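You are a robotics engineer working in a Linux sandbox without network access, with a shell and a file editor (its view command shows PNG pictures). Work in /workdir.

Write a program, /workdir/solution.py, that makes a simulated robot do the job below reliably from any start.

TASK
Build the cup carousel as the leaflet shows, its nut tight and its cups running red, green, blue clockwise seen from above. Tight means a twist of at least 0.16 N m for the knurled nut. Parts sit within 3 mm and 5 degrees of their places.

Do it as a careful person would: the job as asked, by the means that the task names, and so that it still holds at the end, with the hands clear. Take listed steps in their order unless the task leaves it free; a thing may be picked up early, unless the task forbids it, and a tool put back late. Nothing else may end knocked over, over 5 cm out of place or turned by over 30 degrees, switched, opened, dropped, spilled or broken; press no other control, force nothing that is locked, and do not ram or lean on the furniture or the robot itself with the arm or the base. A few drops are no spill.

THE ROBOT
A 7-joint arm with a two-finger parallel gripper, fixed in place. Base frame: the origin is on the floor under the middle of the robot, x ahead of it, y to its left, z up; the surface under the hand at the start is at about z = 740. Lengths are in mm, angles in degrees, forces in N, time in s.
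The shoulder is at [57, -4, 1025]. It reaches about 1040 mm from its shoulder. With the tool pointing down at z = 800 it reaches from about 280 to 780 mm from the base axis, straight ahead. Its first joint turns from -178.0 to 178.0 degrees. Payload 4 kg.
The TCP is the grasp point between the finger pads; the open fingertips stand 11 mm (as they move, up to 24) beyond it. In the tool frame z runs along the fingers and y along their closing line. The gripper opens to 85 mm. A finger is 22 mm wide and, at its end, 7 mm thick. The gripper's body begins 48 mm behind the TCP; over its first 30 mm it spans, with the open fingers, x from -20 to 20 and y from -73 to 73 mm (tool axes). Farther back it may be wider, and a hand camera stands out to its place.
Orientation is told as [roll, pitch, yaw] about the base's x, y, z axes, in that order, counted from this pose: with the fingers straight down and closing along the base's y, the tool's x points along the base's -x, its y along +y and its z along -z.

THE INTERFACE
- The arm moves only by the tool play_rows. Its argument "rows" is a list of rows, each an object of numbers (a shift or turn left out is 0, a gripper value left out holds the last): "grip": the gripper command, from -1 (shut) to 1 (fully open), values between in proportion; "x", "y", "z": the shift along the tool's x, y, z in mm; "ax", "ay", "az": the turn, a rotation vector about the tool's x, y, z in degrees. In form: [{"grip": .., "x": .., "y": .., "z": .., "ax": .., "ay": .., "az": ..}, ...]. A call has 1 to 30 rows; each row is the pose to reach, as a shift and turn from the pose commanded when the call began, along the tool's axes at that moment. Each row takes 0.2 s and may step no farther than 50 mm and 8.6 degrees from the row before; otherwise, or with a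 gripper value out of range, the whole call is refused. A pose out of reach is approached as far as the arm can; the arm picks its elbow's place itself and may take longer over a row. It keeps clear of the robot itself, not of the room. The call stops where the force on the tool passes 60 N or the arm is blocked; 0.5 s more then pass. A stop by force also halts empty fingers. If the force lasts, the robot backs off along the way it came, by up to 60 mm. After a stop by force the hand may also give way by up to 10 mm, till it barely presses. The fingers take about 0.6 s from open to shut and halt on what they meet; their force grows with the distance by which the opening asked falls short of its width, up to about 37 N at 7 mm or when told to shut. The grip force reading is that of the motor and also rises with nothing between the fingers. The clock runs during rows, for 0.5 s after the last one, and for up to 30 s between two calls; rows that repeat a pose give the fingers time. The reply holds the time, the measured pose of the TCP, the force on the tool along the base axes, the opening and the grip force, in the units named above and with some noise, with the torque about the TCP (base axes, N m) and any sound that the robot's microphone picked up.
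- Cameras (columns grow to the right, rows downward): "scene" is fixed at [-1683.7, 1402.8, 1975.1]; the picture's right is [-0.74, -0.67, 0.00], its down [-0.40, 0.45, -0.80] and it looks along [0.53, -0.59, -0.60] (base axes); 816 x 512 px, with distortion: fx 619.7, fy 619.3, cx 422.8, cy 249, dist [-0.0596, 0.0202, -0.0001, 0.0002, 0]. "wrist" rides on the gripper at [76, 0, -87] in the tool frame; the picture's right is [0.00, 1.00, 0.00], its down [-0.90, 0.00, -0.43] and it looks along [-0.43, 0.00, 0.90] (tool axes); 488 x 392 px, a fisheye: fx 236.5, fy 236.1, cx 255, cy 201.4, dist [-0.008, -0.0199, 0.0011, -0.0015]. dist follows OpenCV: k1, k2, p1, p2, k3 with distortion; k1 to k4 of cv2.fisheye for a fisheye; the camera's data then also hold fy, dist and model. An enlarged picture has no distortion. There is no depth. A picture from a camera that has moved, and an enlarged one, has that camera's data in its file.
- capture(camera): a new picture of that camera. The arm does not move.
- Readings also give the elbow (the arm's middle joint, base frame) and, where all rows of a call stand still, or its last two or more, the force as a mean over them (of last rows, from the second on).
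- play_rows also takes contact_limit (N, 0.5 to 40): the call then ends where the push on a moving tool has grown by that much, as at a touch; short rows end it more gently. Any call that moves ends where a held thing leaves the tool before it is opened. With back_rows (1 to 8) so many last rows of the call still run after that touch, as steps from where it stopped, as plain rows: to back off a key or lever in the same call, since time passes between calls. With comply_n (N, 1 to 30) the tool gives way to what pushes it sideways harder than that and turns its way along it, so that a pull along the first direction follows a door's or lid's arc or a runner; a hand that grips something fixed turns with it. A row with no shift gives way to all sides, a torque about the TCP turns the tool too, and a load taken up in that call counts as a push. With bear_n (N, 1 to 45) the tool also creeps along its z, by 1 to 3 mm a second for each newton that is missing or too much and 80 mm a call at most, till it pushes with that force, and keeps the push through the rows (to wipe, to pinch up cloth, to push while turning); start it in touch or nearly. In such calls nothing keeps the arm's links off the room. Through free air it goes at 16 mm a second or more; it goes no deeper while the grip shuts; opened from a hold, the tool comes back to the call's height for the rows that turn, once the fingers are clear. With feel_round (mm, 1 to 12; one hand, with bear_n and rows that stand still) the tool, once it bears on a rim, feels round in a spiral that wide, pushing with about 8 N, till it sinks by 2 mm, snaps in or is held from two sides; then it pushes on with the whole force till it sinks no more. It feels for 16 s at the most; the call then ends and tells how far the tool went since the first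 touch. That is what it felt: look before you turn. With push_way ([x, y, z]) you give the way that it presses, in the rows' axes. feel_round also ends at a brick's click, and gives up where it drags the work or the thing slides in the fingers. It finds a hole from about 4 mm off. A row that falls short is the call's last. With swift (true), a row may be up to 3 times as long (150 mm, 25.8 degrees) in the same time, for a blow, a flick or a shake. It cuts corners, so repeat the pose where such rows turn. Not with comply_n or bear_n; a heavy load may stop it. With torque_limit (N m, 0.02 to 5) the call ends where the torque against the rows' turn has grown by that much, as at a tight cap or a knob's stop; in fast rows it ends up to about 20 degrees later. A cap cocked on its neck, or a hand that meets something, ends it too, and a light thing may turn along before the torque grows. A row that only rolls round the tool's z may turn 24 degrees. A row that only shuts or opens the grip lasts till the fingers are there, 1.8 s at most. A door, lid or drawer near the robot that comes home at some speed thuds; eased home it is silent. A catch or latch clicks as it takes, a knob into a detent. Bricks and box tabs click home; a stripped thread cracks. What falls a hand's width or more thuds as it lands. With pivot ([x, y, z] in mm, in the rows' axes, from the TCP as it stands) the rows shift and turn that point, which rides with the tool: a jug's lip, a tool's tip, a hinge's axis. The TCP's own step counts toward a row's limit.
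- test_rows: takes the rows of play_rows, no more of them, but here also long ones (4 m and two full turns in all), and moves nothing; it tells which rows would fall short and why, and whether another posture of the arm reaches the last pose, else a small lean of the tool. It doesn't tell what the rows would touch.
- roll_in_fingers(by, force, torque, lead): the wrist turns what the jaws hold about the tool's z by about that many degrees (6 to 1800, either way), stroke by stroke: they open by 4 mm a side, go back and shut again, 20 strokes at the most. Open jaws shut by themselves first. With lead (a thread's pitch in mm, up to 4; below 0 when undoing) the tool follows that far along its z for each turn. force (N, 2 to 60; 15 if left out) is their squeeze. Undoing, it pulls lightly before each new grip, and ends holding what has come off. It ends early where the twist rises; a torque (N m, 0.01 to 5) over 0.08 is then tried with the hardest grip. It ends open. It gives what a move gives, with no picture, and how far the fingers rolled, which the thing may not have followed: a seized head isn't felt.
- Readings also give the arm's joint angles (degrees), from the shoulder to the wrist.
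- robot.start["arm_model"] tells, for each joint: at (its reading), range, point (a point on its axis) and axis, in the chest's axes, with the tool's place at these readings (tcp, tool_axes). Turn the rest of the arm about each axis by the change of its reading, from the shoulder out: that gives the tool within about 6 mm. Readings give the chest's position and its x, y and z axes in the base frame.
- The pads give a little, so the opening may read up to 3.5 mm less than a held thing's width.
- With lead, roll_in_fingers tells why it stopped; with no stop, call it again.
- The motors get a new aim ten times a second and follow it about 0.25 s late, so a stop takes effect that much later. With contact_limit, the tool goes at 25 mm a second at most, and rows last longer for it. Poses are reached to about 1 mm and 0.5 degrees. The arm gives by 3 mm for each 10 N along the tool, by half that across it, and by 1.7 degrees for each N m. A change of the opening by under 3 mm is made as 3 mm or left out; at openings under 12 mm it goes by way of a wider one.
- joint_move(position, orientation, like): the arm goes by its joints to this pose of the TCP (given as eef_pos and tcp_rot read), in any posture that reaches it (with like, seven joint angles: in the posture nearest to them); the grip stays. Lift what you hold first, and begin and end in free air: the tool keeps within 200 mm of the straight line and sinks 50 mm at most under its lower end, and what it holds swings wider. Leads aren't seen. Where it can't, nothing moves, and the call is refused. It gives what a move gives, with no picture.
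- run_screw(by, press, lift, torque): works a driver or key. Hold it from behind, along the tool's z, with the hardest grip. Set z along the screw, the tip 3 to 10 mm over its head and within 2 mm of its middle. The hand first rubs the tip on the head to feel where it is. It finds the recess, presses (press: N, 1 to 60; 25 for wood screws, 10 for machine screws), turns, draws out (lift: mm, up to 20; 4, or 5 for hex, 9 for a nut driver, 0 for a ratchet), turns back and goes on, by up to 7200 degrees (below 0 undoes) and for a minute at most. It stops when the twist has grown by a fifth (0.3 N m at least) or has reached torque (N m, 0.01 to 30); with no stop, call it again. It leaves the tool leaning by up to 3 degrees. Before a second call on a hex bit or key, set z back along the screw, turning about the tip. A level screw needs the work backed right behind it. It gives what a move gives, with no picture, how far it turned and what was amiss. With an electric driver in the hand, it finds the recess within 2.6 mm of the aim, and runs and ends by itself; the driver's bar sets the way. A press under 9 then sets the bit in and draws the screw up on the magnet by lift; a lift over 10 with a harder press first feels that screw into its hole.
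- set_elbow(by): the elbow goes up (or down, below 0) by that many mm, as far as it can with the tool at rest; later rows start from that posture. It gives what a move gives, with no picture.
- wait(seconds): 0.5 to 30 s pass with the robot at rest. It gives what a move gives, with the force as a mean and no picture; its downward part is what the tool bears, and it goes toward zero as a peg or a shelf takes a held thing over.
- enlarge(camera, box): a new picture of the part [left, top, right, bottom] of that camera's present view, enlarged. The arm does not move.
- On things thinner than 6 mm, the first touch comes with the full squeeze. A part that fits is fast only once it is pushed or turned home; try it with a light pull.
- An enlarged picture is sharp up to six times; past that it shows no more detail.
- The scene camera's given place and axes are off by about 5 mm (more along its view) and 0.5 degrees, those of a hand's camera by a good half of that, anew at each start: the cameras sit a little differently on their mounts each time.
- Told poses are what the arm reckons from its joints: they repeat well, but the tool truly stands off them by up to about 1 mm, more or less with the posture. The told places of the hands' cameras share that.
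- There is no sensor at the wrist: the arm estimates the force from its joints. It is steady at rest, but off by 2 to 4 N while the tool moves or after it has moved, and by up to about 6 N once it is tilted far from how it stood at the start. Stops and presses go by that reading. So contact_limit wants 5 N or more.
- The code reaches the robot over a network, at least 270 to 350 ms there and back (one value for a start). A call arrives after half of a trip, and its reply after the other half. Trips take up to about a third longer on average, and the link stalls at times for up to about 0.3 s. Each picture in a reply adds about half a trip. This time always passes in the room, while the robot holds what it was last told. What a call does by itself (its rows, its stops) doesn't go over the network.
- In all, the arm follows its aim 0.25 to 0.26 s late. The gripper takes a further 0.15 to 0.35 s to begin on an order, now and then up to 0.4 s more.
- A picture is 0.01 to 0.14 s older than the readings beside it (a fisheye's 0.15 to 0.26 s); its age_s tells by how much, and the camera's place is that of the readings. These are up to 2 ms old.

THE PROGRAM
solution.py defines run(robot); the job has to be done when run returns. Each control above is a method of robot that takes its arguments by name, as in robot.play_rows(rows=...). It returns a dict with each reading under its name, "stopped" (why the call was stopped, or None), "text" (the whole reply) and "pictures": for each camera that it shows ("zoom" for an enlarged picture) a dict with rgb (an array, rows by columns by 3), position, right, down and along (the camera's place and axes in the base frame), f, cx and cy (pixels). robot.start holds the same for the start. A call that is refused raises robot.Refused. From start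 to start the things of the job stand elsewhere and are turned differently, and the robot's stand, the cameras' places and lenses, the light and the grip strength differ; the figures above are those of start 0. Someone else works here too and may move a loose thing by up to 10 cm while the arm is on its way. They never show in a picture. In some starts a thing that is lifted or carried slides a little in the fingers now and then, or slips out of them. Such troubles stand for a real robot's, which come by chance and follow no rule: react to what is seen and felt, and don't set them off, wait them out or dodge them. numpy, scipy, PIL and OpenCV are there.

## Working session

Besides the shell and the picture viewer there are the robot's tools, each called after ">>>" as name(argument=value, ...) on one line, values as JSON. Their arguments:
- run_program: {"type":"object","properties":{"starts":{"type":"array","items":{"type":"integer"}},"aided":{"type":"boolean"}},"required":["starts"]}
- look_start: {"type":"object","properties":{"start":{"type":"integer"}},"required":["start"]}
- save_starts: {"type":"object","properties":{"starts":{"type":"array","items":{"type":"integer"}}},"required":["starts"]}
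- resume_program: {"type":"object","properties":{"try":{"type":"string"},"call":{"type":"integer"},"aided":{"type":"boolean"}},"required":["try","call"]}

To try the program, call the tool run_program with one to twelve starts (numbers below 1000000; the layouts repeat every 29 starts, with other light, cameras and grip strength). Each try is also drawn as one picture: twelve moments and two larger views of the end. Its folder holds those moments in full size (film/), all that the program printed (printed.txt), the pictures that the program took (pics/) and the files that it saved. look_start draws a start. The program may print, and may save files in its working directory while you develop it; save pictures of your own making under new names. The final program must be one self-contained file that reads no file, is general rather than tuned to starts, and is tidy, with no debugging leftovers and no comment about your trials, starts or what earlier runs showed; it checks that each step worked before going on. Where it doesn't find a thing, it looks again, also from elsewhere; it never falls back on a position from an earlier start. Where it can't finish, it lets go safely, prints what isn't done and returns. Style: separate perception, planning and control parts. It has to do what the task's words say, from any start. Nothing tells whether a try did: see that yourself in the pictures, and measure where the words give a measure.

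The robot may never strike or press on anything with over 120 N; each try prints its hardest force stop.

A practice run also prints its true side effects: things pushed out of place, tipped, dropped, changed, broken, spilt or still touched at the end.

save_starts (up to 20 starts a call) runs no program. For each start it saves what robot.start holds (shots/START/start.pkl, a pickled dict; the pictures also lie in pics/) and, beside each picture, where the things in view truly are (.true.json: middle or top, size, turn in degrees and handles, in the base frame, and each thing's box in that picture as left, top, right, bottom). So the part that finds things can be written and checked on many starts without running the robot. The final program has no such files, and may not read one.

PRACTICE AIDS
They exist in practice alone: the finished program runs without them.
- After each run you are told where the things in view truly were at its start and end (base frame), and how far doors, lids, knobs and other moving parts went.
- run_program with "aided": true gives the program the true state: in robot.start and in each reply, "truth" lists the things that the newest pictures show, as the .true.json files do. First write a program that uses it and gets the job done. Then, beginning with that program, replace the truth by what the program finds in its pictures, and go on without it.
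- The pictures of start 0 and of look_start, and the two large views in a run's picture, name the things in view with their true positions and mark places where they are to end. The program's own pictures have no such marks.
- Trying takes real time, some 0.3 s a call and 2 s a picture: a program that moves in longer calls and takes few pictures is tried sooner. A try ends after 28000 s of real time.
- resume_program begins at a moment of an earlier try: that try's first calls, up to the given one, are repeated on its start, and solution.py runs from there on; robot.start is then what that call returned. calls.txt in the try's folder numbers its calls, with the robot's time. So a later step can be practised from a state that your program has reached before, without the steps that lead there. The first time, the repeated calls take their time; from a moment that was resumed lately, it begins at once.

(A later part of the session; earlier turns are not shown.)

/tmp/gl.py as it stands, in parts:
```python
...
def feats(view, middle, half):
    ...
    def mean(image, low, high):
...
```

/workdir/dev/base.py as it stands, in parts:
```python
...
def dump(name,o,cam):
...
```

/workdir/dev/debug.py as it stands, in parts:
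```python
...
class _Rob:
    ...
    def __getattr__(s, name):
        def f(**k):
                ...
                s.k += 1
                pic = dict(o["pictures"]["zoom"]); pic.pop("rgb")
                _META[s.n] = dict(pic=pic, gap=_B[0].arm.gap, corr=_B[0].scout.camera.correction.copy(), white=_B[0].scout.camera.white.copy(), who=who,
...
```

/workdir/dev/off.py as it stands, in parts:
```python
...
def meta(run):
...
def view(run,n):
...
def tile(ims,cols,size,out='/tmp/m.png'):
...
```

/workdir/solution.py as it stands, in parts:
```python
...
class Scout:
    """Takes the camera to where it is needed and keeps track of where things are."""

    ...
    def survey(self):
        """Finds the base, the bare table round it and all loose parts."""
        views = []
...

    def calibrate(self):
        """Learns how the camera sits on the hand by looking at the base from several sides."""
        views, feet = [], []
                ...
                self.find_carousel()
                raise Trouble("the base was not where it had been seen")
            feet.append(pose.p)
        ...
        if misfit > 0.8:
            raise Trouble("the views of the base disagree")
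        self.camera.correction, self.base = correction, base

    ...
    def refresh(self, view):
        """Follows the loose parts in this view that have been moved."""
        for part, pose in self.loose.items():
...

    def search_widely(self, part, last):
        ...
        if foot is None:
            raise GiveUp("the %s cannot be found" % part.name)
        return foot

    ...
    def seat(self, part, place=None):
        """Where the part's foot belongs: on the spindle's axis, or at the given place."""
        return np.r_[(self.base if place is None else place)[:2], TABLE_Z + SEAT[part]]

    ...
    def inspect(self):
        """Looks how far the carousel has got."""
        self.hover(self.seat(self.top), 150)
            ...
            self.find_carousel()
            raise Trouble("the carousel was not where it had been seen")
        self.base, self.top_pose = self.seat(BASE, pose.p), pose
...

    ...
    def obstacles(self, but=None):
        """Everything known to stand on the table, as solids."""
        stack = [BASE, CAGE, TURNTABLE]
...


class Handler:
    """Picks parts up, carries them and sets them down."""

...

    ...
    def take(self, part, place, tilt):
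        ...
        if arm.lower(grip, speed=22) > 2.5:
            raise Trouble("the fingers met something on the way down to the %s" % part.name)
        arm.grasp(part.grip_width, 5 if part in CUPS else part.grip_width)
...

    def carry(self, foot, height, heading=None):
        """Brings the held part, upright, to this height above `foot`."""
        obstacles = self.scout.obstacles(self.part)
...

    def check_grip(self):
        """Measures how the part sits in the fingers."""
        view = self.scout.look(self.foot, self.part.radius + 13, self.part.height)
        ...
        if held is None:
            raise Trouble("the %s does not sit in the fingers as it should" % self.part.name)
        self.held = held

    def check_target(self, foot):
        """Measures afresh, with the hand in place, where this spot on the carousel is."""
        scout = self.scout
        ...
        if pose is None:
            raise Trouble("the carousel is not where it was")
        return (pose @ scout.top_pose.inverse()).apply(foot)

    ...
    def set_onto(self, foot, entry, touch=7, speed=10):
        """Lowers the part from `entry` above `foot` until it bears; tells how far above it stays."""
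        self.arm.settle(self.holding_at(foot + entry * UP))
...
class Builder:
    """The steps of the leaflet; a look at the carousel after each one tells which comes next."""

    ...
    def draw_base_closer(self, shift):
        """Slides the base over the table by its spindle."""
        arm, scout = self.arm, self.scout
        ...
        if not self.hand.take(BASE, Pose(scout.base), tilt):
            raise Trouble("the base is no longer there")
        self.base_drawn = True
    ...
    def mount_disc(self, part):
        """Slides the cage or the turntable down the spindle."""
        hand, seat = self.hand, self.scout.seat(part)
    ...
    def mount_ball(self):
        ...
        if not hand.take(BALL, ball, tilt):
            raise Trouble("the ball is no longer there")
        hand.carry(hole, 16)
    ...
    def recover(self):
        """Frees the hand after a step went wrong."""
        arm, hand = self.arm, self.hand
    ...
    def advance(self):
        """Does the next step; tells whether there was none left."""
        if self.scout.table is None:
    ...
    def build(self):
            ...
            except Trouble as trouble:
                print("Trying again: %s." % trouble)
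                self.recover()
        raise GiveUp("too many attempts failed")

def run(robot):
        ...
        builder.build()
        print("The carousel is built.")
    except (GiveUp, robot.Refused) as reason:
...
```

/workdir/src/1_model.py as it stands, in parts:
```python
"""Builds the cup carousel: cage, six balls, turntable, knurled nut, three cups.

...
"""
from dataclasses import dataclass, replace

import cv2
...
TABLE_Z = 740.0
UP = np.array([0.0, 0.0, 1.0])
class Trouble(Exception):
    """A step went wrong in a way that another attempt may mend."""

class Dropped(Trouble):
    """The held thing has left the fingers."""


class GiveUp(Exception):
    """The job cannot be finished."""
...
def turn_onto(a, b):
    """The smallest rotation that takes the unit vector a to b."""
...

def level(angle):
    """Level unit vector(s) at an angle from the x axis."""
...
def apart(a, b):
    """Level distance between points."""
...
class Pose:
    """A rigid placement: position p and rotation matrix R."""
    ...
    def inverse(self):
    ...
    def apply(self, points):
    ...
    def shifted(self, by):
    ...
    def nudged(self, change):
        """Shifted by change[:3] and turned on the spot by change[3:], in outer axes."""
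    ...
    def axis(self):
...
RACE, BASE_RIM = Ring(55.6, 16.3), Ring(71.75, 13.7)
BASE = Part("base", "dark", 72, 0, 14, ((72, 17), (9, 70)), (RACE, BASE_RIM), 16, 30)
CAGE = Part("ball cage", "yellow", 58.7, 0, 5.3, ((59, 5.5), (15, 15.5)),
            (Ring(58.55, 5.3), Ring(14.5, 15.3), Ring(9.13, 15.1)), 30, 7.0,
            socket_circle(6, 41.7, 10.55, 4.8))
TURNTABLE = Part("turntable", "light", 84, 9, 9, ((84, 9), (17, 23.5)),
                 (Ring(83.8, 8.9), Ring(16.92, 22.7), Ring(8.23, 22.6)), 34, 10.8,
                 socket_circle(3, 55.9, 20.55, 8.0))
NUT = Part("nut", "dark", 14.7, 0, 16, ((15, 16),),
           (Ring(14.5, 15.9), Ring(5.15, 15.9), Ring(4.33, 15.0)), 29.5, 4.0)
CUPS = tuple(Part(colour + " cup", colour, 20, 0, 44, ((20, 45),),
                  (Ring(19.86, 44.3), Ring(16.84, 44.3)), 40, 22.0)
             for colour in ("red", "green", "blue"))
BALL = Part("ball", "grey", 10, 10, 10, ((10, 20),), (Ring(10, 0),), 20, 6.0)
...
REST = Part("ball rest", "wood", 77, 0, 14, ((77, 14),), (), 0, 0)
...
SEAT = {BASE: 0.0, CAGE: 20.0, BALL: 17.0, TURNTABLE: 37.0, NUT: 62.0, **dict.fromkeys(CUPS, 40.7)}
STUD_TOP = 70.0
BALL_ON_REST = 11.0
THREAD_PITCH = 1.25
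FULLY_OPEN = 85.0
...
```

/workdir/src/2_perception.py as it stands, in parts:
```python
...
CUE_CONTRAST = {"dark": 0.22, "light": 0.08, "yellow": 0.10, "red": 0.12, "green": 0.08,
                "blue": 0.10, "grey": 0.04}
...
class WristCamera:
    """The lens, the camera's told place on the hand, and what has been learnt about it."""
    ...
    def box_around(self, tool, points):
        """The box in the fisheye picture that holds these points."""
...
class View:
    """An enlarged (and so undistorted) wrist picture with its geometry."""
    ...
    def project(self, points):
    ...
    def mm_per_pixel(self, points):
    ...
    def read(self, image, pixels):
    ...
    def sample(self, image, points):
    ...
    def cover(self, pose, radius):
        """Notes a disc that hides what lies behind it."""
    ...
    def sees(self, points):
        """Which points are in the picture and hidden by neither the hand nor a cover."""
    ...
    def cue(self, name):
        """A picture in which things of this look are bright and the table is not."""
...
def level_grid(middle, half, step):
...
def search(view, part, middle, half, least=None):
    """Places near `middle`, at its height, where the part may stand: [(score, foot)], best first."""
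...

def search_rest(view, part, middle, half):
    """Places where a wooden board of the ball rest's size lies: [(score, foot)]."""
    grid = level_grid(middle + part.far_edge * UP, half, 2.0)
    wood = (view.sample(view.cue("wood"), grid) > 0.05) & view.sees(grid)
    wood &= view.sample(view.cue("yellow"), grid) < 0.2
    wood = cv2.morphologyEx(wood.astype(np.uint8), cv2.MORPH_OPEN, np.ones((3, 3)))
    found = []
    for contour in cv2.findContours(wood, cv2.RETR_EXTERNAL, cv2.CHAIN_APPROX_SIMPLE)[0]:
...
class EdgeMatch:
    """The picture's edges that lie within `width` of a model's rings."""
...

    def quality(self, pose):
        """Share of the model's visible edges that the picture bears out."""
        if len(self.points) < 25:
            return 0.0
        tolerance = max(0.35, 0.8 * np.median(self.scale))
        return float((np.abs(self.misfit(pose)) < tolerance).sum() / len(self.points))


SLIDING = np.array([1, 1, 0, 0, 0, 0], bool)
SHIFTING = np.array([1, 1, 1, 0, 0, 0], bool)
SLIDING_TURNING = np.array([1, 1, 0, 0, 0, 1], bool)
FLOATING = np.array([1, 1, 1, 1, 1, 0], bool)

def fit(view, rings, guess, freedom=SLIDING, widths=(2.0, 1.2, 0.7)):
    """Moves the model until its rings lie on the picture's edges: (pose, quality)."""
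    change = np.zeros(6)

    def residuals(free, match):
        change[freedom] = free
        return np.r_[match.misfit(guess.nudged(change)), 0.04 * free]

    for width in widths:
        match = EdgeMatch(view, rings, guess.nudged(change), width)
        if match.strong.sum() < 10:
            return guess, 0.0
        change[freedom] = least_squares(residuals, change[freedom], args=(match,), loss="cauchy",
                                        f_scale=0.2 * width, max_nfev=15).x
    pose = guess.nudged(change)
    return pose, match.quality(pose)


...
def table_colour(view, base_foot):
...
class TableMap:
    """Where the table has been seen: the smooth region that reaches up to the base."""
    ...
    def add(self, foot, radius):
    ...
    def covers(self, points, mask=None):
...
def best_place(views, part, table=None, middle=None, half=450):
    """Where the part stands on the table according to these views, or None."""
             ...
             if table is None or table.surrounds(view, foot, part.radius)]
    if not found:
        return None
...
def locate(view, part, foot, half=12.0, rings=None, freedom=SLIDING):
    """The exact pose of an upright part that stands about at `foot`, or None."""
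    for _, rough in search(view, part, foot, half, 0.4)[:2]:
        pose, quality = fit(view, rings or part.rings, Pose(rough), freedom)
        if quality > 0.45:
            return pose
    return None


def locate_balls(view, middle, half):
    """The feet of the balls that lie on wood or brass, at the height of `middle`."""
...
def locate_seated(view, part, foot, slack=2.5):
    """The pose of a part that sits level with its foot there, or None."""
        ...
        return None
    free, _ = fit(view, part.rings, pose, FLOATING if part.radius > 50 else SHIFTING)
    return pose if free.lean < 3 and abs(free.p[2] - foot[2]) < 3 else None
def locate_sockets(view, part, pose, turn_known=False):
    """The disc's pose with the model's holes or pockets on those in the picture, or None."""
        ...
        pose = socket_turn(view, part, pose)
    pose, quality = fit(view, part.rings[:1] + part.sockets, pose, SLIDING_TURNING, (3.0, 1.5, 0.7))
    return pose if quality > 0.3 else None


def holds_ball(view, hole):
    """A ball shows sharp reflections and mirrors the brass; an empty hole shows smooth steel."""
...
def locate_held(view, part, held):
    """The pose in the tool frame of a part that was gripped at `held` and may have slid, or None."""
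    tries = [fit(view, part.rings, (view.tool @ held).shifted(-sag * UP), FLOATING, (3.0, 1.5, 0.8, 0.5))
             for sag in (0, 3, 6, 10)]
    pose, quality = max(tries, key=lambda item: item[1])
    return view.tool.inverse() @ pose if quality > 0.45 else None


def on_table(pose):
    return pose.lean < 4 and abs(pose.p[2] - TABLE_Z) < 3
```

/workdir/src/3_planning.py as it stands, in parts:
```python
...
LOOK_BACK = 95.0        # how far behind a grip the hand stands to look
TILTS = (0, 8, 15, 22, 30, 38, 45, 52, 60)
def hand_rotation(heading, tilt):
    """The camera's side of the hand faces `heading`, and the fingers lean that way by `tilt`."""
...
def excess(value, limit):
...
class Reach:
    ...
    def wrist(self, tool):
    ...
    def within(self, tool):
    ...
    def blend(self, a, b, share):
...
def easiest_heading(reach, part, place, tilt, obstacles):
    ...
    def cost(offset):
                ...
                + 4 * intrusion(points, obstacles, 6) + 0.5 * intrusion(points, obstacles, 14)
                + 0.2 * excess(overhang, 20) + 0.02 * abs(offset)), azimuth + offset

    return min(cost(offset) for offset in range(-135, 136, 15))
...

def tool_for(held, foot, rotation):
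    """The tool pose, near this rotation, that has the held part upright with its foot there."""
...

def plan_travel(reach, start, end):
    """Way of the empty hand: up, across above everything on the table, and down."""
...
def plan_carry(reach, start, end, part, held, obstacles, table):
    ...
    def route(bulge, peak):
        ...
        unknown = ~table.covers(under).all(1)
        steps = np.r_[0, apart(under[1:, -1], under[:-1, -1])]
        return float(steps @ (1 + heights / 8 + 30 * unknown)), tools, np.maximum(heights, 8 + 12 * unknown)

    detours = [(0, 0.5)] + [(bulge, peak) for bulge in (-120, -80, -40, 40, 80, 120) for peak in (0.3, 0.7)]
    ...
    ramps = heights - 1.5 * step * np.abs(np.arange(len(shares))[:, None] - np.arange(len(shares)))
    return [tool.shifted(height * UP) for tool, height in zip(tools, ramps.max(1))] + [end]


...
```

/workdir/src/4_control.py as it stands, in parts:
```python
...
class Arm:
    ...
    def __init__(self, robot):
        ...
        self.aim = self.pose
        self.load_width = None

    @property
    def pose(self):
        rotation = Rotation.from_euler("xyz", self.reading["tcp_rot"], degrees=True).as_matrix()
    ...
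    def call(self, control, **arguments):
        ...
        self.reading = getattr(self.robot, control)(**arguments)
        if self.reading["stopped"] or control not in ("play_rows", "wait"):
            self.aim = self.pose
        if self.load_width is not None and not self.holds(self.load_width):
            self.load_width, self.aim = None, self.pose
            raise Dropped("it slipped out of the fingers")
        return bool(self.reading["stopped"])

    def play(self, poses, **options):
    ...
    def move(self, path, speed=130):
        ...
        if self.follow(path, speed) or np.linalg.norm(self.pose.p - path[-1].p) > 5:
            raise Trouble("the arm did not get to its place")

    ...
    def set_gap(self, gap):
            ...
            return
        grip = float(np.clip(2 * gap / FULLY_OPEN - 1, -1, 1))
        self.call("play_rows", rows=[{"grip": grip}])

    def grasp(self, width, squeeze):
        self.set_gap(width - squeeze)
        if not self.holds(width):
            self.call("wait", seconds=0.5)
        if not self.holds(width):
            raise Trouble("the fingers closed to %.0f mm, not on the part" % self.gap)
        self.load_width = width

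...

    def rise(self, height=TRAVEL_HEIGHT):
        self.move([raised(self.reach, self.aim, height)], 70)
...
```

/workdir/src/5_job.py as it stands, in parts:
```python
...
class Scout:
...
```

View /tmp/m.png

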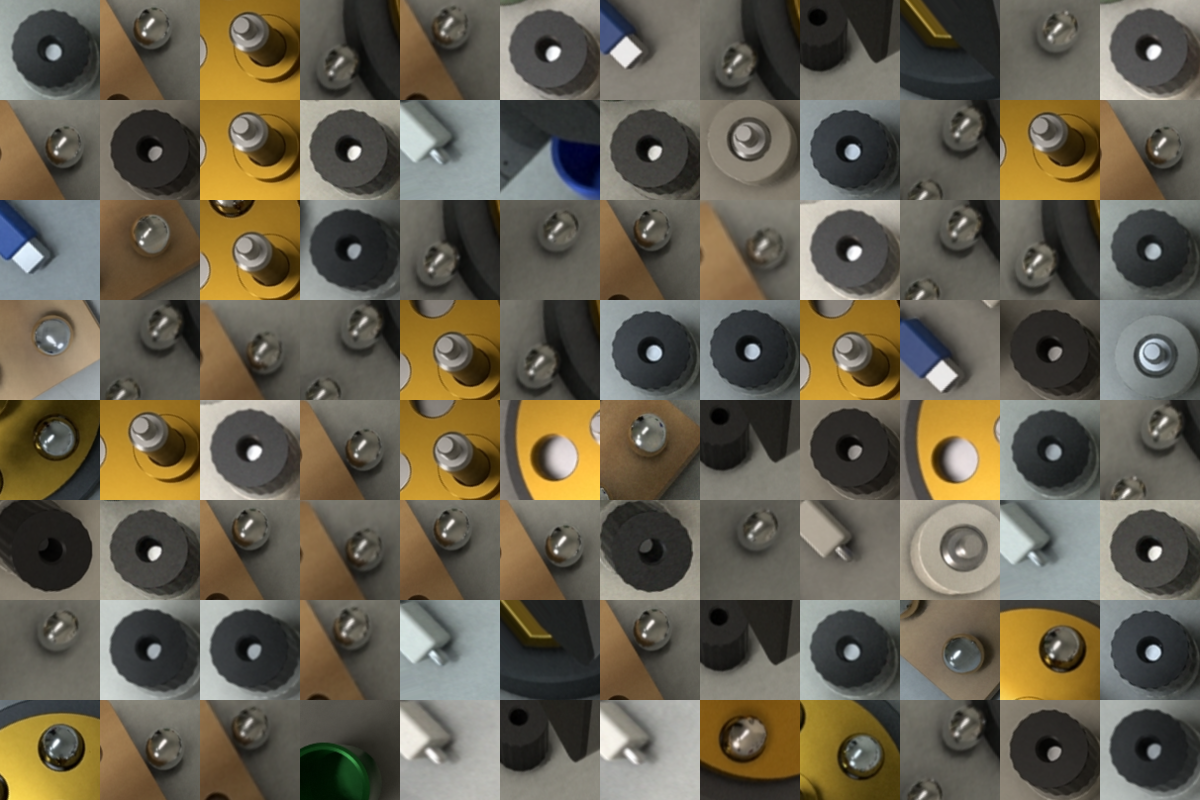

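```bash
cd /workdir && cat > /tmp/gl2.py <<'E'
import sys; sys.path.insert(0,'/workdir/dev'); sys.path.insert(0,'/tmp')
from off import *
from gl import feats
def round_score(view, foot, half=9):
    """radial-gradient vote for gleam ring + silhouette"""
    feet=level_grid(foot,half,0.75).reshape(-1,3)
    light=view.cue('light')
    sight=view.eye.p-foot-10*UP; sight/=np.linalg.norm(sight)
    out=level(np.arange(0.,360,10))@turn_onto(UP,sight).T
    c=feet+10*UP
    def S(r): return view.sample(light,c[:,None]+r*out)
    m=max(0.7,0.9*view.mm_per_pixel(foot))
    edge=np.minimum(np.abs(S(10-m)-S(10+m))/0.12,1)
    outer=np.minimum(np.abs(S(12.5)-S(12.5+2*m))/0.12,1)
    o2=level(np.arange(0.,360,10)); g=feet+12.5*UP
    def G(r): return view.sample(light,g[:,None]+r*o2)
    busy=np.mean([np.minimum(np.abs(np.diff(G(r),axis=1))/0.1,1).mean(1) for r in (3,5,7)],axis=0)
    bo=np.minimum(np.abs(np.diff(S(11.5),axis=1))/0.1,1).mean(1)
    res=[]
    for s in (edge.mean(1)-outer.mean(1), edge.mean(1)-outer.mean(1)+busy-bo, busy-bo):
        res.append((s.max(),feet[s>s.max()-0.03].mean(0)))
    return res
rows=[];crops=[]
for run in sorted(glob.glob('/workdir/runs/01[34]_*')):
    M=meta(run)['meta']
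    for k in sorted(M):
        m=M[k]
        if not m['truth'] or k>(200 if 'start25' in run else 40 if run.endswith('014_start3') else 999) or m['load'] or 'calib' in m['who'] or 'take' in m['who']: continue
        v=view(run,k)
        B=np.array([t['centre'] for t in m['truth'] if t['name']=='bearing ball']).reshape(-1,3)
        for f in feats(v,v.middle,220):
            if v.mm_per_pixel(f[0])>1.4 or not (f[1]>0.15 and f[2]>0.4 and f[3]>-0.6 and f[4]>-0.1 and f[5]>0.035 and f[6]>0.3): continue
            lab=0;err=[0,0,0]
            r=round_score(v,f[0])
            for b in B:
                s=b-v.eye.p; q=v.eye.p+s*(750-v.eye.p[2])/s[2]
                if apart(q,f[0])<14: lab=1 if b[2]==750 else 2 if b[2]<763 else 3; err=[apart(q,x[1]) for x in r]
            rows.append([lab,*err,*[x[0] for x in r],v.mm_per_pixel(f[0])])
            g=level_grid(r[1][1]+10*UP,25,0.5); crops.append(v.sample(v.picture['rgb'].astype(np.float32),g)[...,::-1].astype(np.uint8))
R=np.array(rows); pickle.dump((R,crops),open('/tmp/gl2.pkl','wb'))
for lab in (1,2,3,0):
    r=R[R[:,0]==lab]; print(lab,len(r)); print(np.percentile(r[:,1:],[0,5,50,95,100],axis=0))
E
python3 /tmp/gl2.py
```

```text
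1 62
[[ 0.1   0.1   1.58  0.36  0.33  0.12  0.47]
 [ 0.42  0.42  2.1   0.38  0.45  0.15  0.47]
 [ 5.1   4.5   4.37  0.45  0.57  0.24  0.85]
 [ 6.63  6.36  8.27  0.63  0.77  0.42  1.32]
 [ 6.95  7.33 13.26  0.69  0.87  0.43  1.37]]
2 361
[[0.35 0.09 0.23 0.32 0.33 0.21 0.44]
 [2.06 0.56 1.73 0.37 0.41 0.25 0.46]
 [4.6  2.7  2.79 0.45 0.52 0.35 0.86]
 [6.7  6.6  5.25 0.54 0.65 0.44 1.01]
 [7.95 7.52 6.51 0.6  0.77 0.51 1.04]]
3 77
[[ 0.11  0.34  3.85  0.41  0.32  0.16  0.56]
 [ 0.38  0.8   4.69  0.46  0.36  0.21  0.56]
 [ 1.38  2.45  6.08  0.63  0.64  0.33  0.62]
 [ 2.96  5.86  8.29  0.73  0.83  0.41  0.74]
 [ 4.66  9.22 11.26  0.83  0.86  0.43  1.02]]
0 101
[[0.   0.   0.   0.23 0.14 0.01 0.22]
 [0.   0.   0.   0.27 0.23 0.13 0.55]
 [0.   0.   0.   0.35 0.59 0.28 0.65]
 [0.   0.   0.   0.8  0.79 0.47 0.96]
 [0.   0.   0.   0.86 1.14 0.5  1.32]]
```

```bash
cd /workdir && python3 - <<'E'
import re
s=open('/tmp/gl2.py').read()
a=s.index('def round_score'); b=s.index('rows=[];crops')
s=s[:a]+'''def round_score(view, foot, half=10):
    feet=level_grid(foot,half,0.75).reshape(-1,3)
    light=view.cue('light')
    sight=view.eye.p-foot-10*UP; sight/=np.linalg.norm(sight)
    out=level(np.arange(0.,360,10))
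    c=feet+10*UP
    def Mi(e):
        n=np.cos(np.radians(e))*out+np.sin(np.radians(e))*UP+sight; n/=np.linalg.norm(n,axis=1)[:,None]
        return view.sample(light,c[:,None]+10*n)
    o2=out@turn_onto(UP,sight).T
    def S(r): return view.sample(light,c[:,None]+r*o2)
    m=max(0.7,0.9*view.mm_per_pixel(foot))
    D=lambda a,b,k=0.15: np.minimum(np.abs(a-b)/k,1).mean(1)
    A=lambda a,k=0.1: np.minimum(np.abs(a-np.roll(a,1,1))/k,1).mean(1)
    up,lo,lo2=Mi(12),Mi(-15),Mi(-35)
    hor=D(up,lo,.25)-D(lo,lo2,.25)
    sil=D(S(10-m),S(10+m),.12)-D(S(12.5),S(12.5+2*m),.12)
    busy=(A(up)+A(Mi(40)))/2-(A(lo)+A(S(11.5)))/2
    res=[]
    for s in (hor+busy, hor+sil+busy, hor+sil):
        res.append((s.max(),feet[s>s.max()-0.03].mean(0)))
    return res
'''+s[b:]
open('/tmp/gl3.py','w').write(s)
E
python3 /tmp/gl3.py
```

```text
1 62
[[ 0.33  0.22  0.22  0.39  0.55  0.5   0.47]
 [ 1.03  0.45  0.47  0.4   0.61  0.55  0.47]
 [ 2.26  2.96  3.67  0.55  0.82  0.72  0.85]
 [ 8.88  5.99  6.28  0.7   1.04  0.87  1.32]
 [12.27  6.73  6.65  0.73  1.1   0.9   1.37]]
2 361
[[0.25 0.18 0.37 0.37 0.51 0.53 0.44]
 [0.71 0.55 1.28 0.43 0.59 0.59 0.46]
 [2.3  2.16 3.46 0.54 0.71 0.69 0.86]
 [5.74 4.91 5.43 0.66 0.86 0.84 1.01]
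 [9.37 7.9  8.06 0.73 0.97 0.94 1.04]]
3 77
[[3.9  1.54 0.28 0.49 0.52 0.51 0.56]
 [4.69 1.92 0.63 0.52 0.61 0.53 0.56]
 [6.27 5.81 1.99 0.59 0.75 0.73 0.62]
 [8.75 8.24 4.09 0.68 0.9  0.92 0.74]
 [9.62 9.02 9.05 0.71 0.95 0.99 1.02]]
0 101
[[0.   0.   0.   0.22 0.35 0.34 0.22]
 [0.   0.   0.   0.32 0.44 0.39 0.55]
 [0.   0.   0.   0.48 0.73 0.69 0.65]
 [0.   0.   0.   1.14 1.16 0.95 0.96]
 [0.   0.   0.   1.19 1.18 1.04 1.32]]
```

```bash
cd /workdir && python3 - <<'E'
import sys; sys.path.insert(0,'/workdir/dev')
from off import *
run='/workdir/runs/014_start25'; ims=[]
for k in (76,101,126,146,186,78,185,183):
    v=view(run,k)
    for t in v.m['truth']:
        if t['name']=='bearing ball' and t['centre'][2]==750 and v.sees(np.array([t['centre']]))[0]:
            c=np.array(t['centre']); s=v.eye.p-c; s/=np.linalg.norm(s)
            R=turn_onto(UP,s); g=level_grid(np.zeros(3),16,0.11)@R.T+c
            im=v.sample(v.picture['rgb'].astype(np.float32),g)[...,::-1].astype(np.uint8).copy()
            out=level(np.arange(0.,360,10)); n=out+s; n/=np.linalg.norm(n,axis=1)[:,None]
            for P,col in ((10*n@R,(0,255,0)),(10*out,(0,0,255))):
                for p in P: cv2.circle(im,tuple(int(x) for x in (p[:2]+16)/0.11),1,col,-1)
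            ims.append(im); break
tile(ims,4,290)
E
```

```text
(no output)
```

View /tmp/m.png

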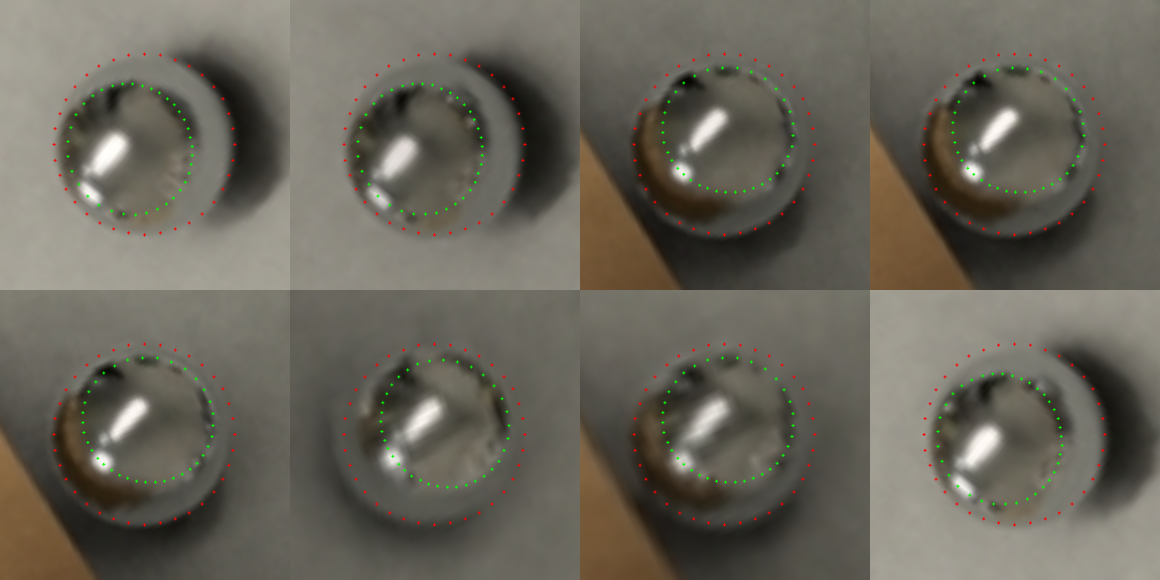

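```bash
cd /workdir && cat > /tmp/gl4.py <<'E'
import sys; sys.path.insert(0,'/workdir/dev')
from off import *
import time
def unit(v): return v/np.linalg.norm(v,axis=-1,keepdims=True)
rise=np.linspace(-0.3,1,140); SKY=np.sqrt(1-rise**2)[:,None]*level(137.5*np.arange(140))+rise[:,None]*UP
def mirrored(view,light,feet):
    c=feet[:,None]+10*UP
    L=view.sample(light,c+10*unit(SKY+unit(view.eye.p-c)))
    L=L-L.mean(1,keepdims=True)
    return L/(L.std(1,keepdims=True)+0.04)/np.sqrt(len(SKY))
def find(view,room,middle,half,least=0.4):
    light=view.cue('light'); feet=level_grid(middle,half,1.5).reshape(-1,3); feet=feet[view.sees(feet+15*UP)]
    feet=feet[view.sample(cv2.dilate(light,np.ones((15,15)))-cv2.blur(light,(15,15)),feet+15*UP)>0.2]
    if not len(feet): return []
    s=mirrored(view,light,feet)@room; out=[]
    while len(s) and s.max()>least:
        near=level_grid(feet[s.argmax()],1.5,0.3).reshape(-1,3); f=mirrored(view,light,near)@room
        out.append((f.max(),near[f.argmax()])); k=apart(feet,out[-1][1])>15; feet,s=feet[k],s[k]
    return out
rows=[];crops=[];T=[]
for run in sorted(glob.glob('/workdir/runs/01[34]_*')):
    M=meta(run)['meta']; room=None
    for k in sorted(M):
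        m=M[k]
        if not m['truth'] or k>(200 if 'start25' in run else 999) or m['load'] or 'calib' in m['who']: continue
        v=view(run,k)
        B=np.array([t['centre'] for t in m['truth'] if t['name']=='bearing ball']).reshape(-1,3)
        if room is None:
            if 'find_balls' in m['who'] and k-1 in M:
                rest=[t['centre'] for t in m['truth'] if t['name']=='ball rest'][0]
                f=locate_balls(v,np.r_[rest[:2],751.],65); room=unit(mirrored(v,v.cue('light'),np.array(f)).mean(0))
            continue
        t0=time.time(); F=find(v,room,v.middle,220); T.append(time.time()-t0)
        for sc,f in F:
            lab=0;err=0
            for b in B:
                s=b-v.eye.p; q=v.eye.p+s*(750-v.eye.p[2])/s[2]
                if apart(q,f)<14: lab=1 if b[2]==750 else 2 if b[2]<763 else 3; err=apart(q,f)
            rows.append([lab,err,sc,v.mm_per_pixel(f)])
            g=level_grid(f+10*UP,25,0.5); crops.append(v.sample(v.picture['rgb'].astype(np.float32),g)[...,::-1].astype(np.uint8))
R=np.array(rows); pickle.dump((R,crops),open('/tmp/gl2.pkl','wb')); print(np.mean(T),np.max(T),len(T))
for lab in (1,2,3,0):
    r=R[R[:,0]==lab]; print(lab,len(r)); print(np.percentile(r[:,1:],[0,5,50,95,99,100],axis=0).T)
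E
python3 /tmp/gl4.py
```

```text
0.0731919156877618 0.2421267032623291 228
1 44
[[0.05 0.15 0.77 1.7  1.89 1.96]
 [0.64 0.64 0.73 0.77 0.77 0.77]
 [0.48 0.48 0.86 1.32 1.36 1.36]]
2 216
[[0.01 0.12 0.54 2.16 2.55 3.03]
 [0.44 0.54 0.8  0.86 0.86 0.86]
 [0.12 0.13 0.5  0.97 1.01 1.03]]
3 142
[[ 0.07  0.23  0.76  2.12  3.87 13.46]
 [ 0.41  0.55  0.71  0.79  0.83  0.83]
 [ 0.55  0.56  0.6   0.83  1.26  1.29]]
0 2142
[[0.   0.   0.   0.   0.   0.  ]
 [0.4  0.42 0.53 0.65 0.69 0.73]
 [0.12 0.44 0.68 1.1  1.53 1.68]]
```

```bash
cd /workdir && python3 - <<'E'
s=open('/tmp/gl4.py').read()
s=s.replace('''    L=L-L.mean(1,keepdims=True)
    return L/(L.std(1,keepdims=True)+0.04)/np.sqrt(len(SKY))''','''    return L@HP
def like(L,room): return 2*(L@room)/((L*L).sum(-1)+room@room)
W=np.exp((SKY@SKY.T-1)/float(sys.argv[1])); HP=np.eye(len(SKY))-W/W.sum(0)''')
s=s.replace('mirrored(view,light,feet)@room','like(mirrored(view,light,feet),room)').replace('mirrored(view,light,near)@room','like(mirrored(view,light,near),room)')
s=s.replace("room=unit(mirrored(v,v.cue('light'),np.array(f)).mean(0))","room=mirrored(v,v.cue('light'),np.array(f)).mean(0)").replace('half,1.5)','half,1.0)')
open('/tmp/gl5.py','w').write(s)
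E
for w in 0.15 0.3 0.6; do echo W $w; python3 /tmp/gl5.py $w > /tmp/o$w.txt & done; wait; tail -n 20 /tmp/o0.15.txt /tmp/o0.3.txt /tmp/o0.6.txt; nproc
```

```text
W 0.15
W 0.3
W 0.6
==> /tmp/o0.15.txt <==
0.5224233280148423 1.5112366676330566 228
1 44
[[0.08 0.13 0.81 1.68 1.82 1.87]
 [0.63 0.64 0.73 0.87 0.88 0.88]
 [0.48 0.48 0.86 1.32 1.36 1.36]]
2 209
[[0.06 0.12 0.51 1.68 2.01 2.13]
 [0.45 0.49 0.78 0.9  0.92 0.93]
 [0.12 0.13 0.5  0.97 1.01 1.03]]
3 139
[[ 0.09  0.24  0.87  2.73 11.76 13.91]
 [ 0.4   0.46  0.62  0.76  0.77  0.79]
 [ 0.55  0.56  0.6   0.83  1.27  1.29]]
0 1065
[[0.   0.   0.   0.   0.   0.  ]
 [0.4  0.42 0.48 0.59 0.62 0.65]
 [0.13 0.49 0.71 1.11 1.53 1.6 ]]

==> /tmp/o0.3.txt <==
0.5410644631636771 1.561277151107788 228
1 44
[[0.06 0.1  0.82 1.93 2.09 2.15]
 [0.64 0.65 0.77 0.88 0.9  0.9 ]
 [0.48 0.48 0.86 1.32 1.36 1.36]]
2 213
[[0.01 0.12 0.57 1.72 2.11 2.34]
 [0.42 0.5  0.83 0.93 0.94 0.95]
 [0.12 0.13 0.5  0.97 1.01 1.03]]
3 143
[[ 0.16  0.34  0.84  2.55 13.83 13.95]
 [ 0.41  0.49  0.68  0.81  0.82  0.83]
 [ 0.55  0.56  0.6   0.83  1.26  1.29]]
0 1409
[[0.   0.   0.   0.   0.   0.  ]
 [0.4  0.42 0.51 0.64 0.66 0.71]
 [0.13 0.49 0.72 1.11 1.52 1.6 ]]

==> /tmp/o0.6.txt <==
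0.5440407855468884 1.5739693641662598 228
1 44
[[0.08 0.19 0.82 1.93 2.16 2.27]
 [0.63 0.64 0.79 0.89 0.9  0.9 ]
 [0.48 0.48 0.86 1.32 1.36 1.36]]
2 215
[[ 0.01  0.13  0.57  1.87  2.43 13.47]
 [ 0.43  0.51  0.86  0.94  0.95  0.96]
 [ 0.12  0.13  0.5   0.97  1.01  1.03]]
3 141
[[ 0.12  0.29  0.81  1.96  3.5  13.84]
 [ 0.45  0.53  0.7   0.83  0.85  0.86]
 [ 0.55  0.56  0.6   0.83  1.26  1.29]]
0 1736
[[0.   0.   0.   0.   0.   0.  ]
 [0.4  0.42 0.53 0.67 0.7  0.72]
 [0.13 0.48 0.73 1.11 1.54 1.68]]
2
```

```bash
cd /workdir && cp -r src /tmp/src_v14 && python3 - <<'E'
def edit(f, *pairs):
    s=open(f).read()
    for a,b in pairs:
        assert s.count(a)==1,(f,s.count(a),a[:60])
        s=s.replace(a,b)
    open(f,'w').write(s)

edit('src/1_model.py',
('''from dataclasses import dataclass, replace
''','''from collections import Counter
from dataclasses import dataclass, replace
'''),
('''class Dropped(Trouble):
    """The held thing has left the fingers."""
''','''class Blocked(Trouble):
    """The arm did not get where it was sent."""
'''),
('''def level(angle):''','''def unit(vectors):
    return vectors / np.linalg.norm(vectors, axis=-1, keepdims=True)


def level(angle):'''))

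edit('src/2_perception.py',
('''def search_rest(view, part, middle, half):
    """Places where a wooden board of the ball rest's size lies: [(score, foot)]."""
    grid = level_grid(middle + part.far_edge * UP, half, 2.0)
    wood = (view.sample(view.cue("wood"), grid) > 0.05) & view.sees(grid)
    wood &= view.sample(view.cue("yellow"), grid) < 0.2
    wood = cv2.morphologyEx(wood.astype(np.uint8), cv2.MORPH_OPEN, np.ones((3, 3)))
''','''def shows_wood(view, points):
    return ((view.sample(view.cue("wood"), points) > 0.05) & (view.sample(view.cue("yellow"), points) < 0.2)
            & view.sees(points))


def search_rest(view, part, middle, half):
    """Places where a wooden board of the ball rest's size lies: [(score, foot)]."""
    grid = level_grid(middle + part.far_edge * UP, half, 2.0)
    wood = cv2.morphologyEx(shows_wood(view, grid).astype(np.uint8), cv2.MORPH_OPEN, np.ones((3, 3)))
'''),
('''    def quality(self, pose):
        """Share of the model's visible edges that the picture bears out."""
        if len(self.points) < 25:
            return 0.0
        tolerance = max(0.35, 0.8 * np.median(self.scale))
        return float((np.abs(self.misfit(pose)) < tolerance).sum() / len(self.points))
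''','''    def borne_out(self, pose):
        """How many of the model's visible points have an edge of the picture on them."""
        return int((np.abs(self.misfit(pose)) < np.maximum(0.35, 0.8 * self.scale[self.strong])).sum())
'''),
('''def fit(view, rings, guess, freedom=SLIDING, widths=(2.0, 1.2, 0.7)):
    """Moves the model until its rings lie on the picture's edges: (pose, quality)."""
    change = np.zeros(6)

    def residuals(free, match):
        change[freedom] = free
        return np.r_[match.misfit(guess.nudged(change)), 0.04 * free]

    for width in widths:
        match = EdgeMatch(view, rings, guess.nudged(change), width)
        if match.strong.sum() < 10:
            return guess, 0.0
        change[freedom] = least_squares(residuals, change[freedom], args=(match,), loss="cauchy",
                                        f_scale=0.2 * width, max_nfev=15).x
    pose = guess.nudged(change)
    return pose, match.quality(pose)
''','''def fit(views, rings, guess, freedom=SLIDING, widths=(2.0, 1.2, 0.7)):
    """Moves the model until its rings lie on the pictures' edges: (pose, share of them that do)."""
    change = np.zeros(6)

    def residuals(free, matches):
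        change[freedom] = free
        pose = guess.nudged(change)
        return np.concatenate([match.misfit(pose) for match in matches] + [0.04 * free])

    for width in widths:
        matches = [EdgeMatch(view, rings, guess.nudged(change), width) for view in views]
        visible = sum(len(match.points) for match in matches)
        if visible < 25 or sum(match.strong.sum() for match in matches) < 10:
            return guess, 0.0
        change[freedom] = least_squares(residuals, change[freedom], args=(matches,), loss="cauchy",
                                        f_scale=0.2 * width, max_nfev=15).x
    pose = guess.nudged(change)
    return pose, sum(match.borne_out(pose) for match in matches) / visible


def best_fit(views, rings, guesses, freedom, least, widths=(2.0, 1.2, 0.7)):
    """The best pose that a fit reaches from any of these guesses, or None if all are poor."""
    best = None
    for guess in guesses:
        pose, quality = fit(views, rings, guess, freedom, widths)
        if quality > least:
            best, least = pose, quality
        if quality > 0.85:
            break
    return best
'''),
('''    for _, rough in search(view, part, foot, half, 0.4)[:2]:
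        pose, quality = fit(view, rings or part.rings, Pose(rough), freedom)
        if quality > 0.45:
            return pose
    return None
''','''    shifts = [np.zeros(3), *(2 * level(np.arange(0.0, 360, 90)))]
    guesses = [Pose(rough + shift) for _, rough in search(view, part, foot, half, 0.4)[:2] for shift in shifts]
    return best_fit([view], rings or part.rings, guesses, freedom, 0.45)
'''),
('''    free, _ = fit(view, part.rings''','''    free, _ = fit([view], part.rings'''),
('''    pose, quality = fit(view, part.rings[:1] + part.sockets, pose, SLIDING_TURNING, (3.0, 1.5, 0.7))
    return pose if quality > 0.3 else None
''','''    return best_fit([view], part.rings[:1] + part.sockets, [pose], SLIDING_TURNING, 0.3, (3.0, 1.5, 0.7))
'''),
('''    tries = [fit(view, part.rings, (view.tool @ held).shifted(-sag * UP), FLOATING, (3.0, 1.5, 0.8, 0.5))
             for sag in (0, 3, 6, 10)]
    pose, quality = max(tries, key=lambda item: item[1])
    return view.tool.inverse() @ pose if quality > 0.45 else None


def on_table(pose):
    return pose.lean < 4 and abs(pose.p[2] - TABLE_Z) < 3
''','''    guesses = [(view.tool @ held).shifted(-sag * UP) for sag in (0, 3, 6, 10, 14)]
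    pose = best_fit([view], part.rings, guesses, FLOATING, 0.45, (3.0, 1.5, 0.8, 0.5))
    return pose and view.tool.inverse() @ pose


def on_table(pose):
    return pose.lean < 4 and abs(pose.p[2] - TABLE_Z) < 3


def silhouette_scores(view, cue, part, middles, axes, margin):
    """For a part with its body's middle and its axis as given: how much of its outline shows."""
    radius, height = part.solids[0]
    sight = view.eye.p - middles
    across = unit(np.cross(axes, sight))[:, None]
    toward = np.cross(across, axes[:, None])
    angles = np.r_[np.arange(0.0, 360, 20), 87, 90, 93, 267, 270, 273]
    cosine, sine = level(angles)[:, :1], level(angles)[:, 1:2]
    ends = -np.sign((axes * sight).sum(1))[:, None, None] * np.clip(12 * cosine, -1, 1) * height / 2
    points = middles[:, None] + radius * (cosine * toward + sine * across) + ends * axes[:, None]
    pixels = view.project(points)
    out = unit(pixels - view.project(middles)[:, None]) * (margin / view.mm_per_pixel(middles))[:, None, None]
    step = view.read(cue, pixels - out) - view.read(cue, pixels + out)
    seen = view.sees(points)
    votes = np.clip(step / CUE_CONTRAST[part.cue], -0.5, 1) * seen
    return votes.sum(1) / np.maximum(seen.sum(1), 0.6 * len(angles))


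def locate_fallen(views, part, spot, half=160.0):
    """The pose of a part that lies in any attitude near `spot`, or None.

    Random poses are bred toward those whose outline shows in all views; the edges then decide.
    """
    random, cues = np.random.default_rng(0), [view.cue(part.cue) for view in views]
    radius, height = part.solids[0]
    middles = spot + random.uniform([-half, -half, height / 2], [half, half, 75], (30000, 3))
    axes = unit(random.normal(size=middles.shape) + (3 if radius > 50 else 0.5) * UP)
    for margin in np.geomspace(max(10, radius / 5), 1.5, 8):
        scores = np.mean([silhouette_scores(view, cue, part, middles, axes, margin)
                          for view, cue in zip(views, cues)], axis=0)
        order = np.argsort(-scores)
        _, firsts = np.unique(np.rint(middles[order] / (margin + 2)), axis=0, return_index=True)
        best = order[np.sort(firsts)[:60]]
        fittest = [(middles[i], axes[i] * np.sign(axes[i, 2])) for i in best[:8] if scores[i] > 0.45]
        spread = margin * random.uniform(0, 0.8, (80 * len(best), 1))
        middles = np.tile(middles[best], (80, 1)) + spread * random.normal(size=(len(spread), 3))
        axes = unit(np.tile(axes[best], (80, 1)) + 1.5 * spread / radius * random.normal(size=middles.shape))
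    fittest += [(middle, -axis) for middle, axis in fittest if axis[2] < 0.4]
    guesses = [Pose(middle - height / 2 * axis, turn_onto(UP, axis)) for middle, axis in fittest]
    pose = best_fit(views, part.rings, guesses, FLOATING, 0.35, (4.0, 2.0, 1.2, 0.7))
    return pose and Pose(pose.p, turn_onto(UP, pose.axis))


class BallMirror:
    """Every ball mirrors the same room, so the balls on the rest show what a stray one looks like."""

    def __init__(self, view, feet):
        rise = np.linspace(-0.3, 1, 140)[:, None]
        self.directions = np.sqrt(1 - rise ** 2) * level(137.5 * np.arange(len(rise))) + rise * UP
        nearness = np.exp((self.directions @ self.directions.T - 1) / 0.2)
        self.detail = np.eye(len(rise)) - nearness / nearness.sum(0)
        self.room = self.mirrored(view, np.array(feet)).mean(0)

    def mirrored(self, view, feet):
        centres = feet[:, None] + BALL.radius * UP
        normals = unit(self.directions + unit(view.eye.p - centres))
        return view.sample(view.cue("light"), centres + BALL.radius * normals) @ self.detail

    def likeness(self, views, feet):
        total, count = np.zeros(len(feet)), np.zeros(len(feet))
        for view in views:
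            seen = view.sees(feet + 1.5 * BALL.radius * UP)
            image = self.mirrored(view, feet[seen])
            total[seen] += 2 * (image @ self.room) / ((image * image).sum(1) + self.room @ self.room)
            count += seen
        return total / np.maximum(count, min(2, len(views)))

    def locate(self, views, middle, half, least, known=()):
        """The foot of the likeliest ball at the height of `middle`, other than the known ones, or None."""
        feet = level_grid(middle, half, 1.5).reshape(-1, 3)
        for other in known:
            feet = feet[apart(feet, other) > 1.4 * BALL.radius]
        feet = level_grid(feet[self.likeness(views, feet).argmax()], 1.5, 0.3).reshape(-1, 3)
        scores = self.likeness(views, feet)
        return feet[scores.argmax()] if scores.max() > least else None
'''))

edit('src/3_planning.py',
('''                + 0.2 * excess(overhang, 20) + 0.02 * abs(offset)), azimuth + offset
''','''                + 10 * excess(TABLE_Z + 2, points[:, 2].min())
                + 0.2 * excess(overhang, 20) + 0.02 * abs(offset)), azimuth + offset
'''),
('''def tool_for(held''','''def room_for_fingers(foot, obstacles):
    """A small shift of the grip on a ball, away from whatever the ball has rolled against."""
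    beside = [solid for solid in obstacles if solid[3] > foot[2] + BALL.grip_low]
    shifts = [np.zeros(3), *(4 * level(np.arange(0.0, 360, 15)))]
    return min(shifts, key=lambda shift: max(0.0, overlaps(foot + shift, beside, 16)[0].max(initial=0)))


def tool_for(held'''),
('''def plan_travel(reach''','''def plan_search(reach, start, table):
    """Spots of the table to look round for something that has rolled away, the nearest first."""
    spots = level_grid(np.r_[start[:2], TABLE_Z], 390, 130).reshape(-1, 3)
    open_table = table.covers(spots[:, None] + 110 * level(np.arange(0.0, 360, 20))).mean(1) > 0.5
    spots = spots[(apart(spots, start) < 1) | (open_table & (apart(spots, reach.shoulder) < reach.span + 20))]
    return spots[np.argsort(apart(spots, start), kind="stable")]


def plan_travel(reach'''),
('''        steps = np.r_[0, apart(under[1:, -1], under[:-1, -1])]
        return float(steps @ (1 + heights / 8 + 30 * unknown)), tools, np.maximum(heights, 8 + 12 * unknown)
''','''        stretches = np.array([np.linalg.norm(reach.wrist(tool)) for tool in tools])
        too_far = np.maximum(stretches - (reach.span - 14), 0) + np.maximum(280 - stretches, 0)
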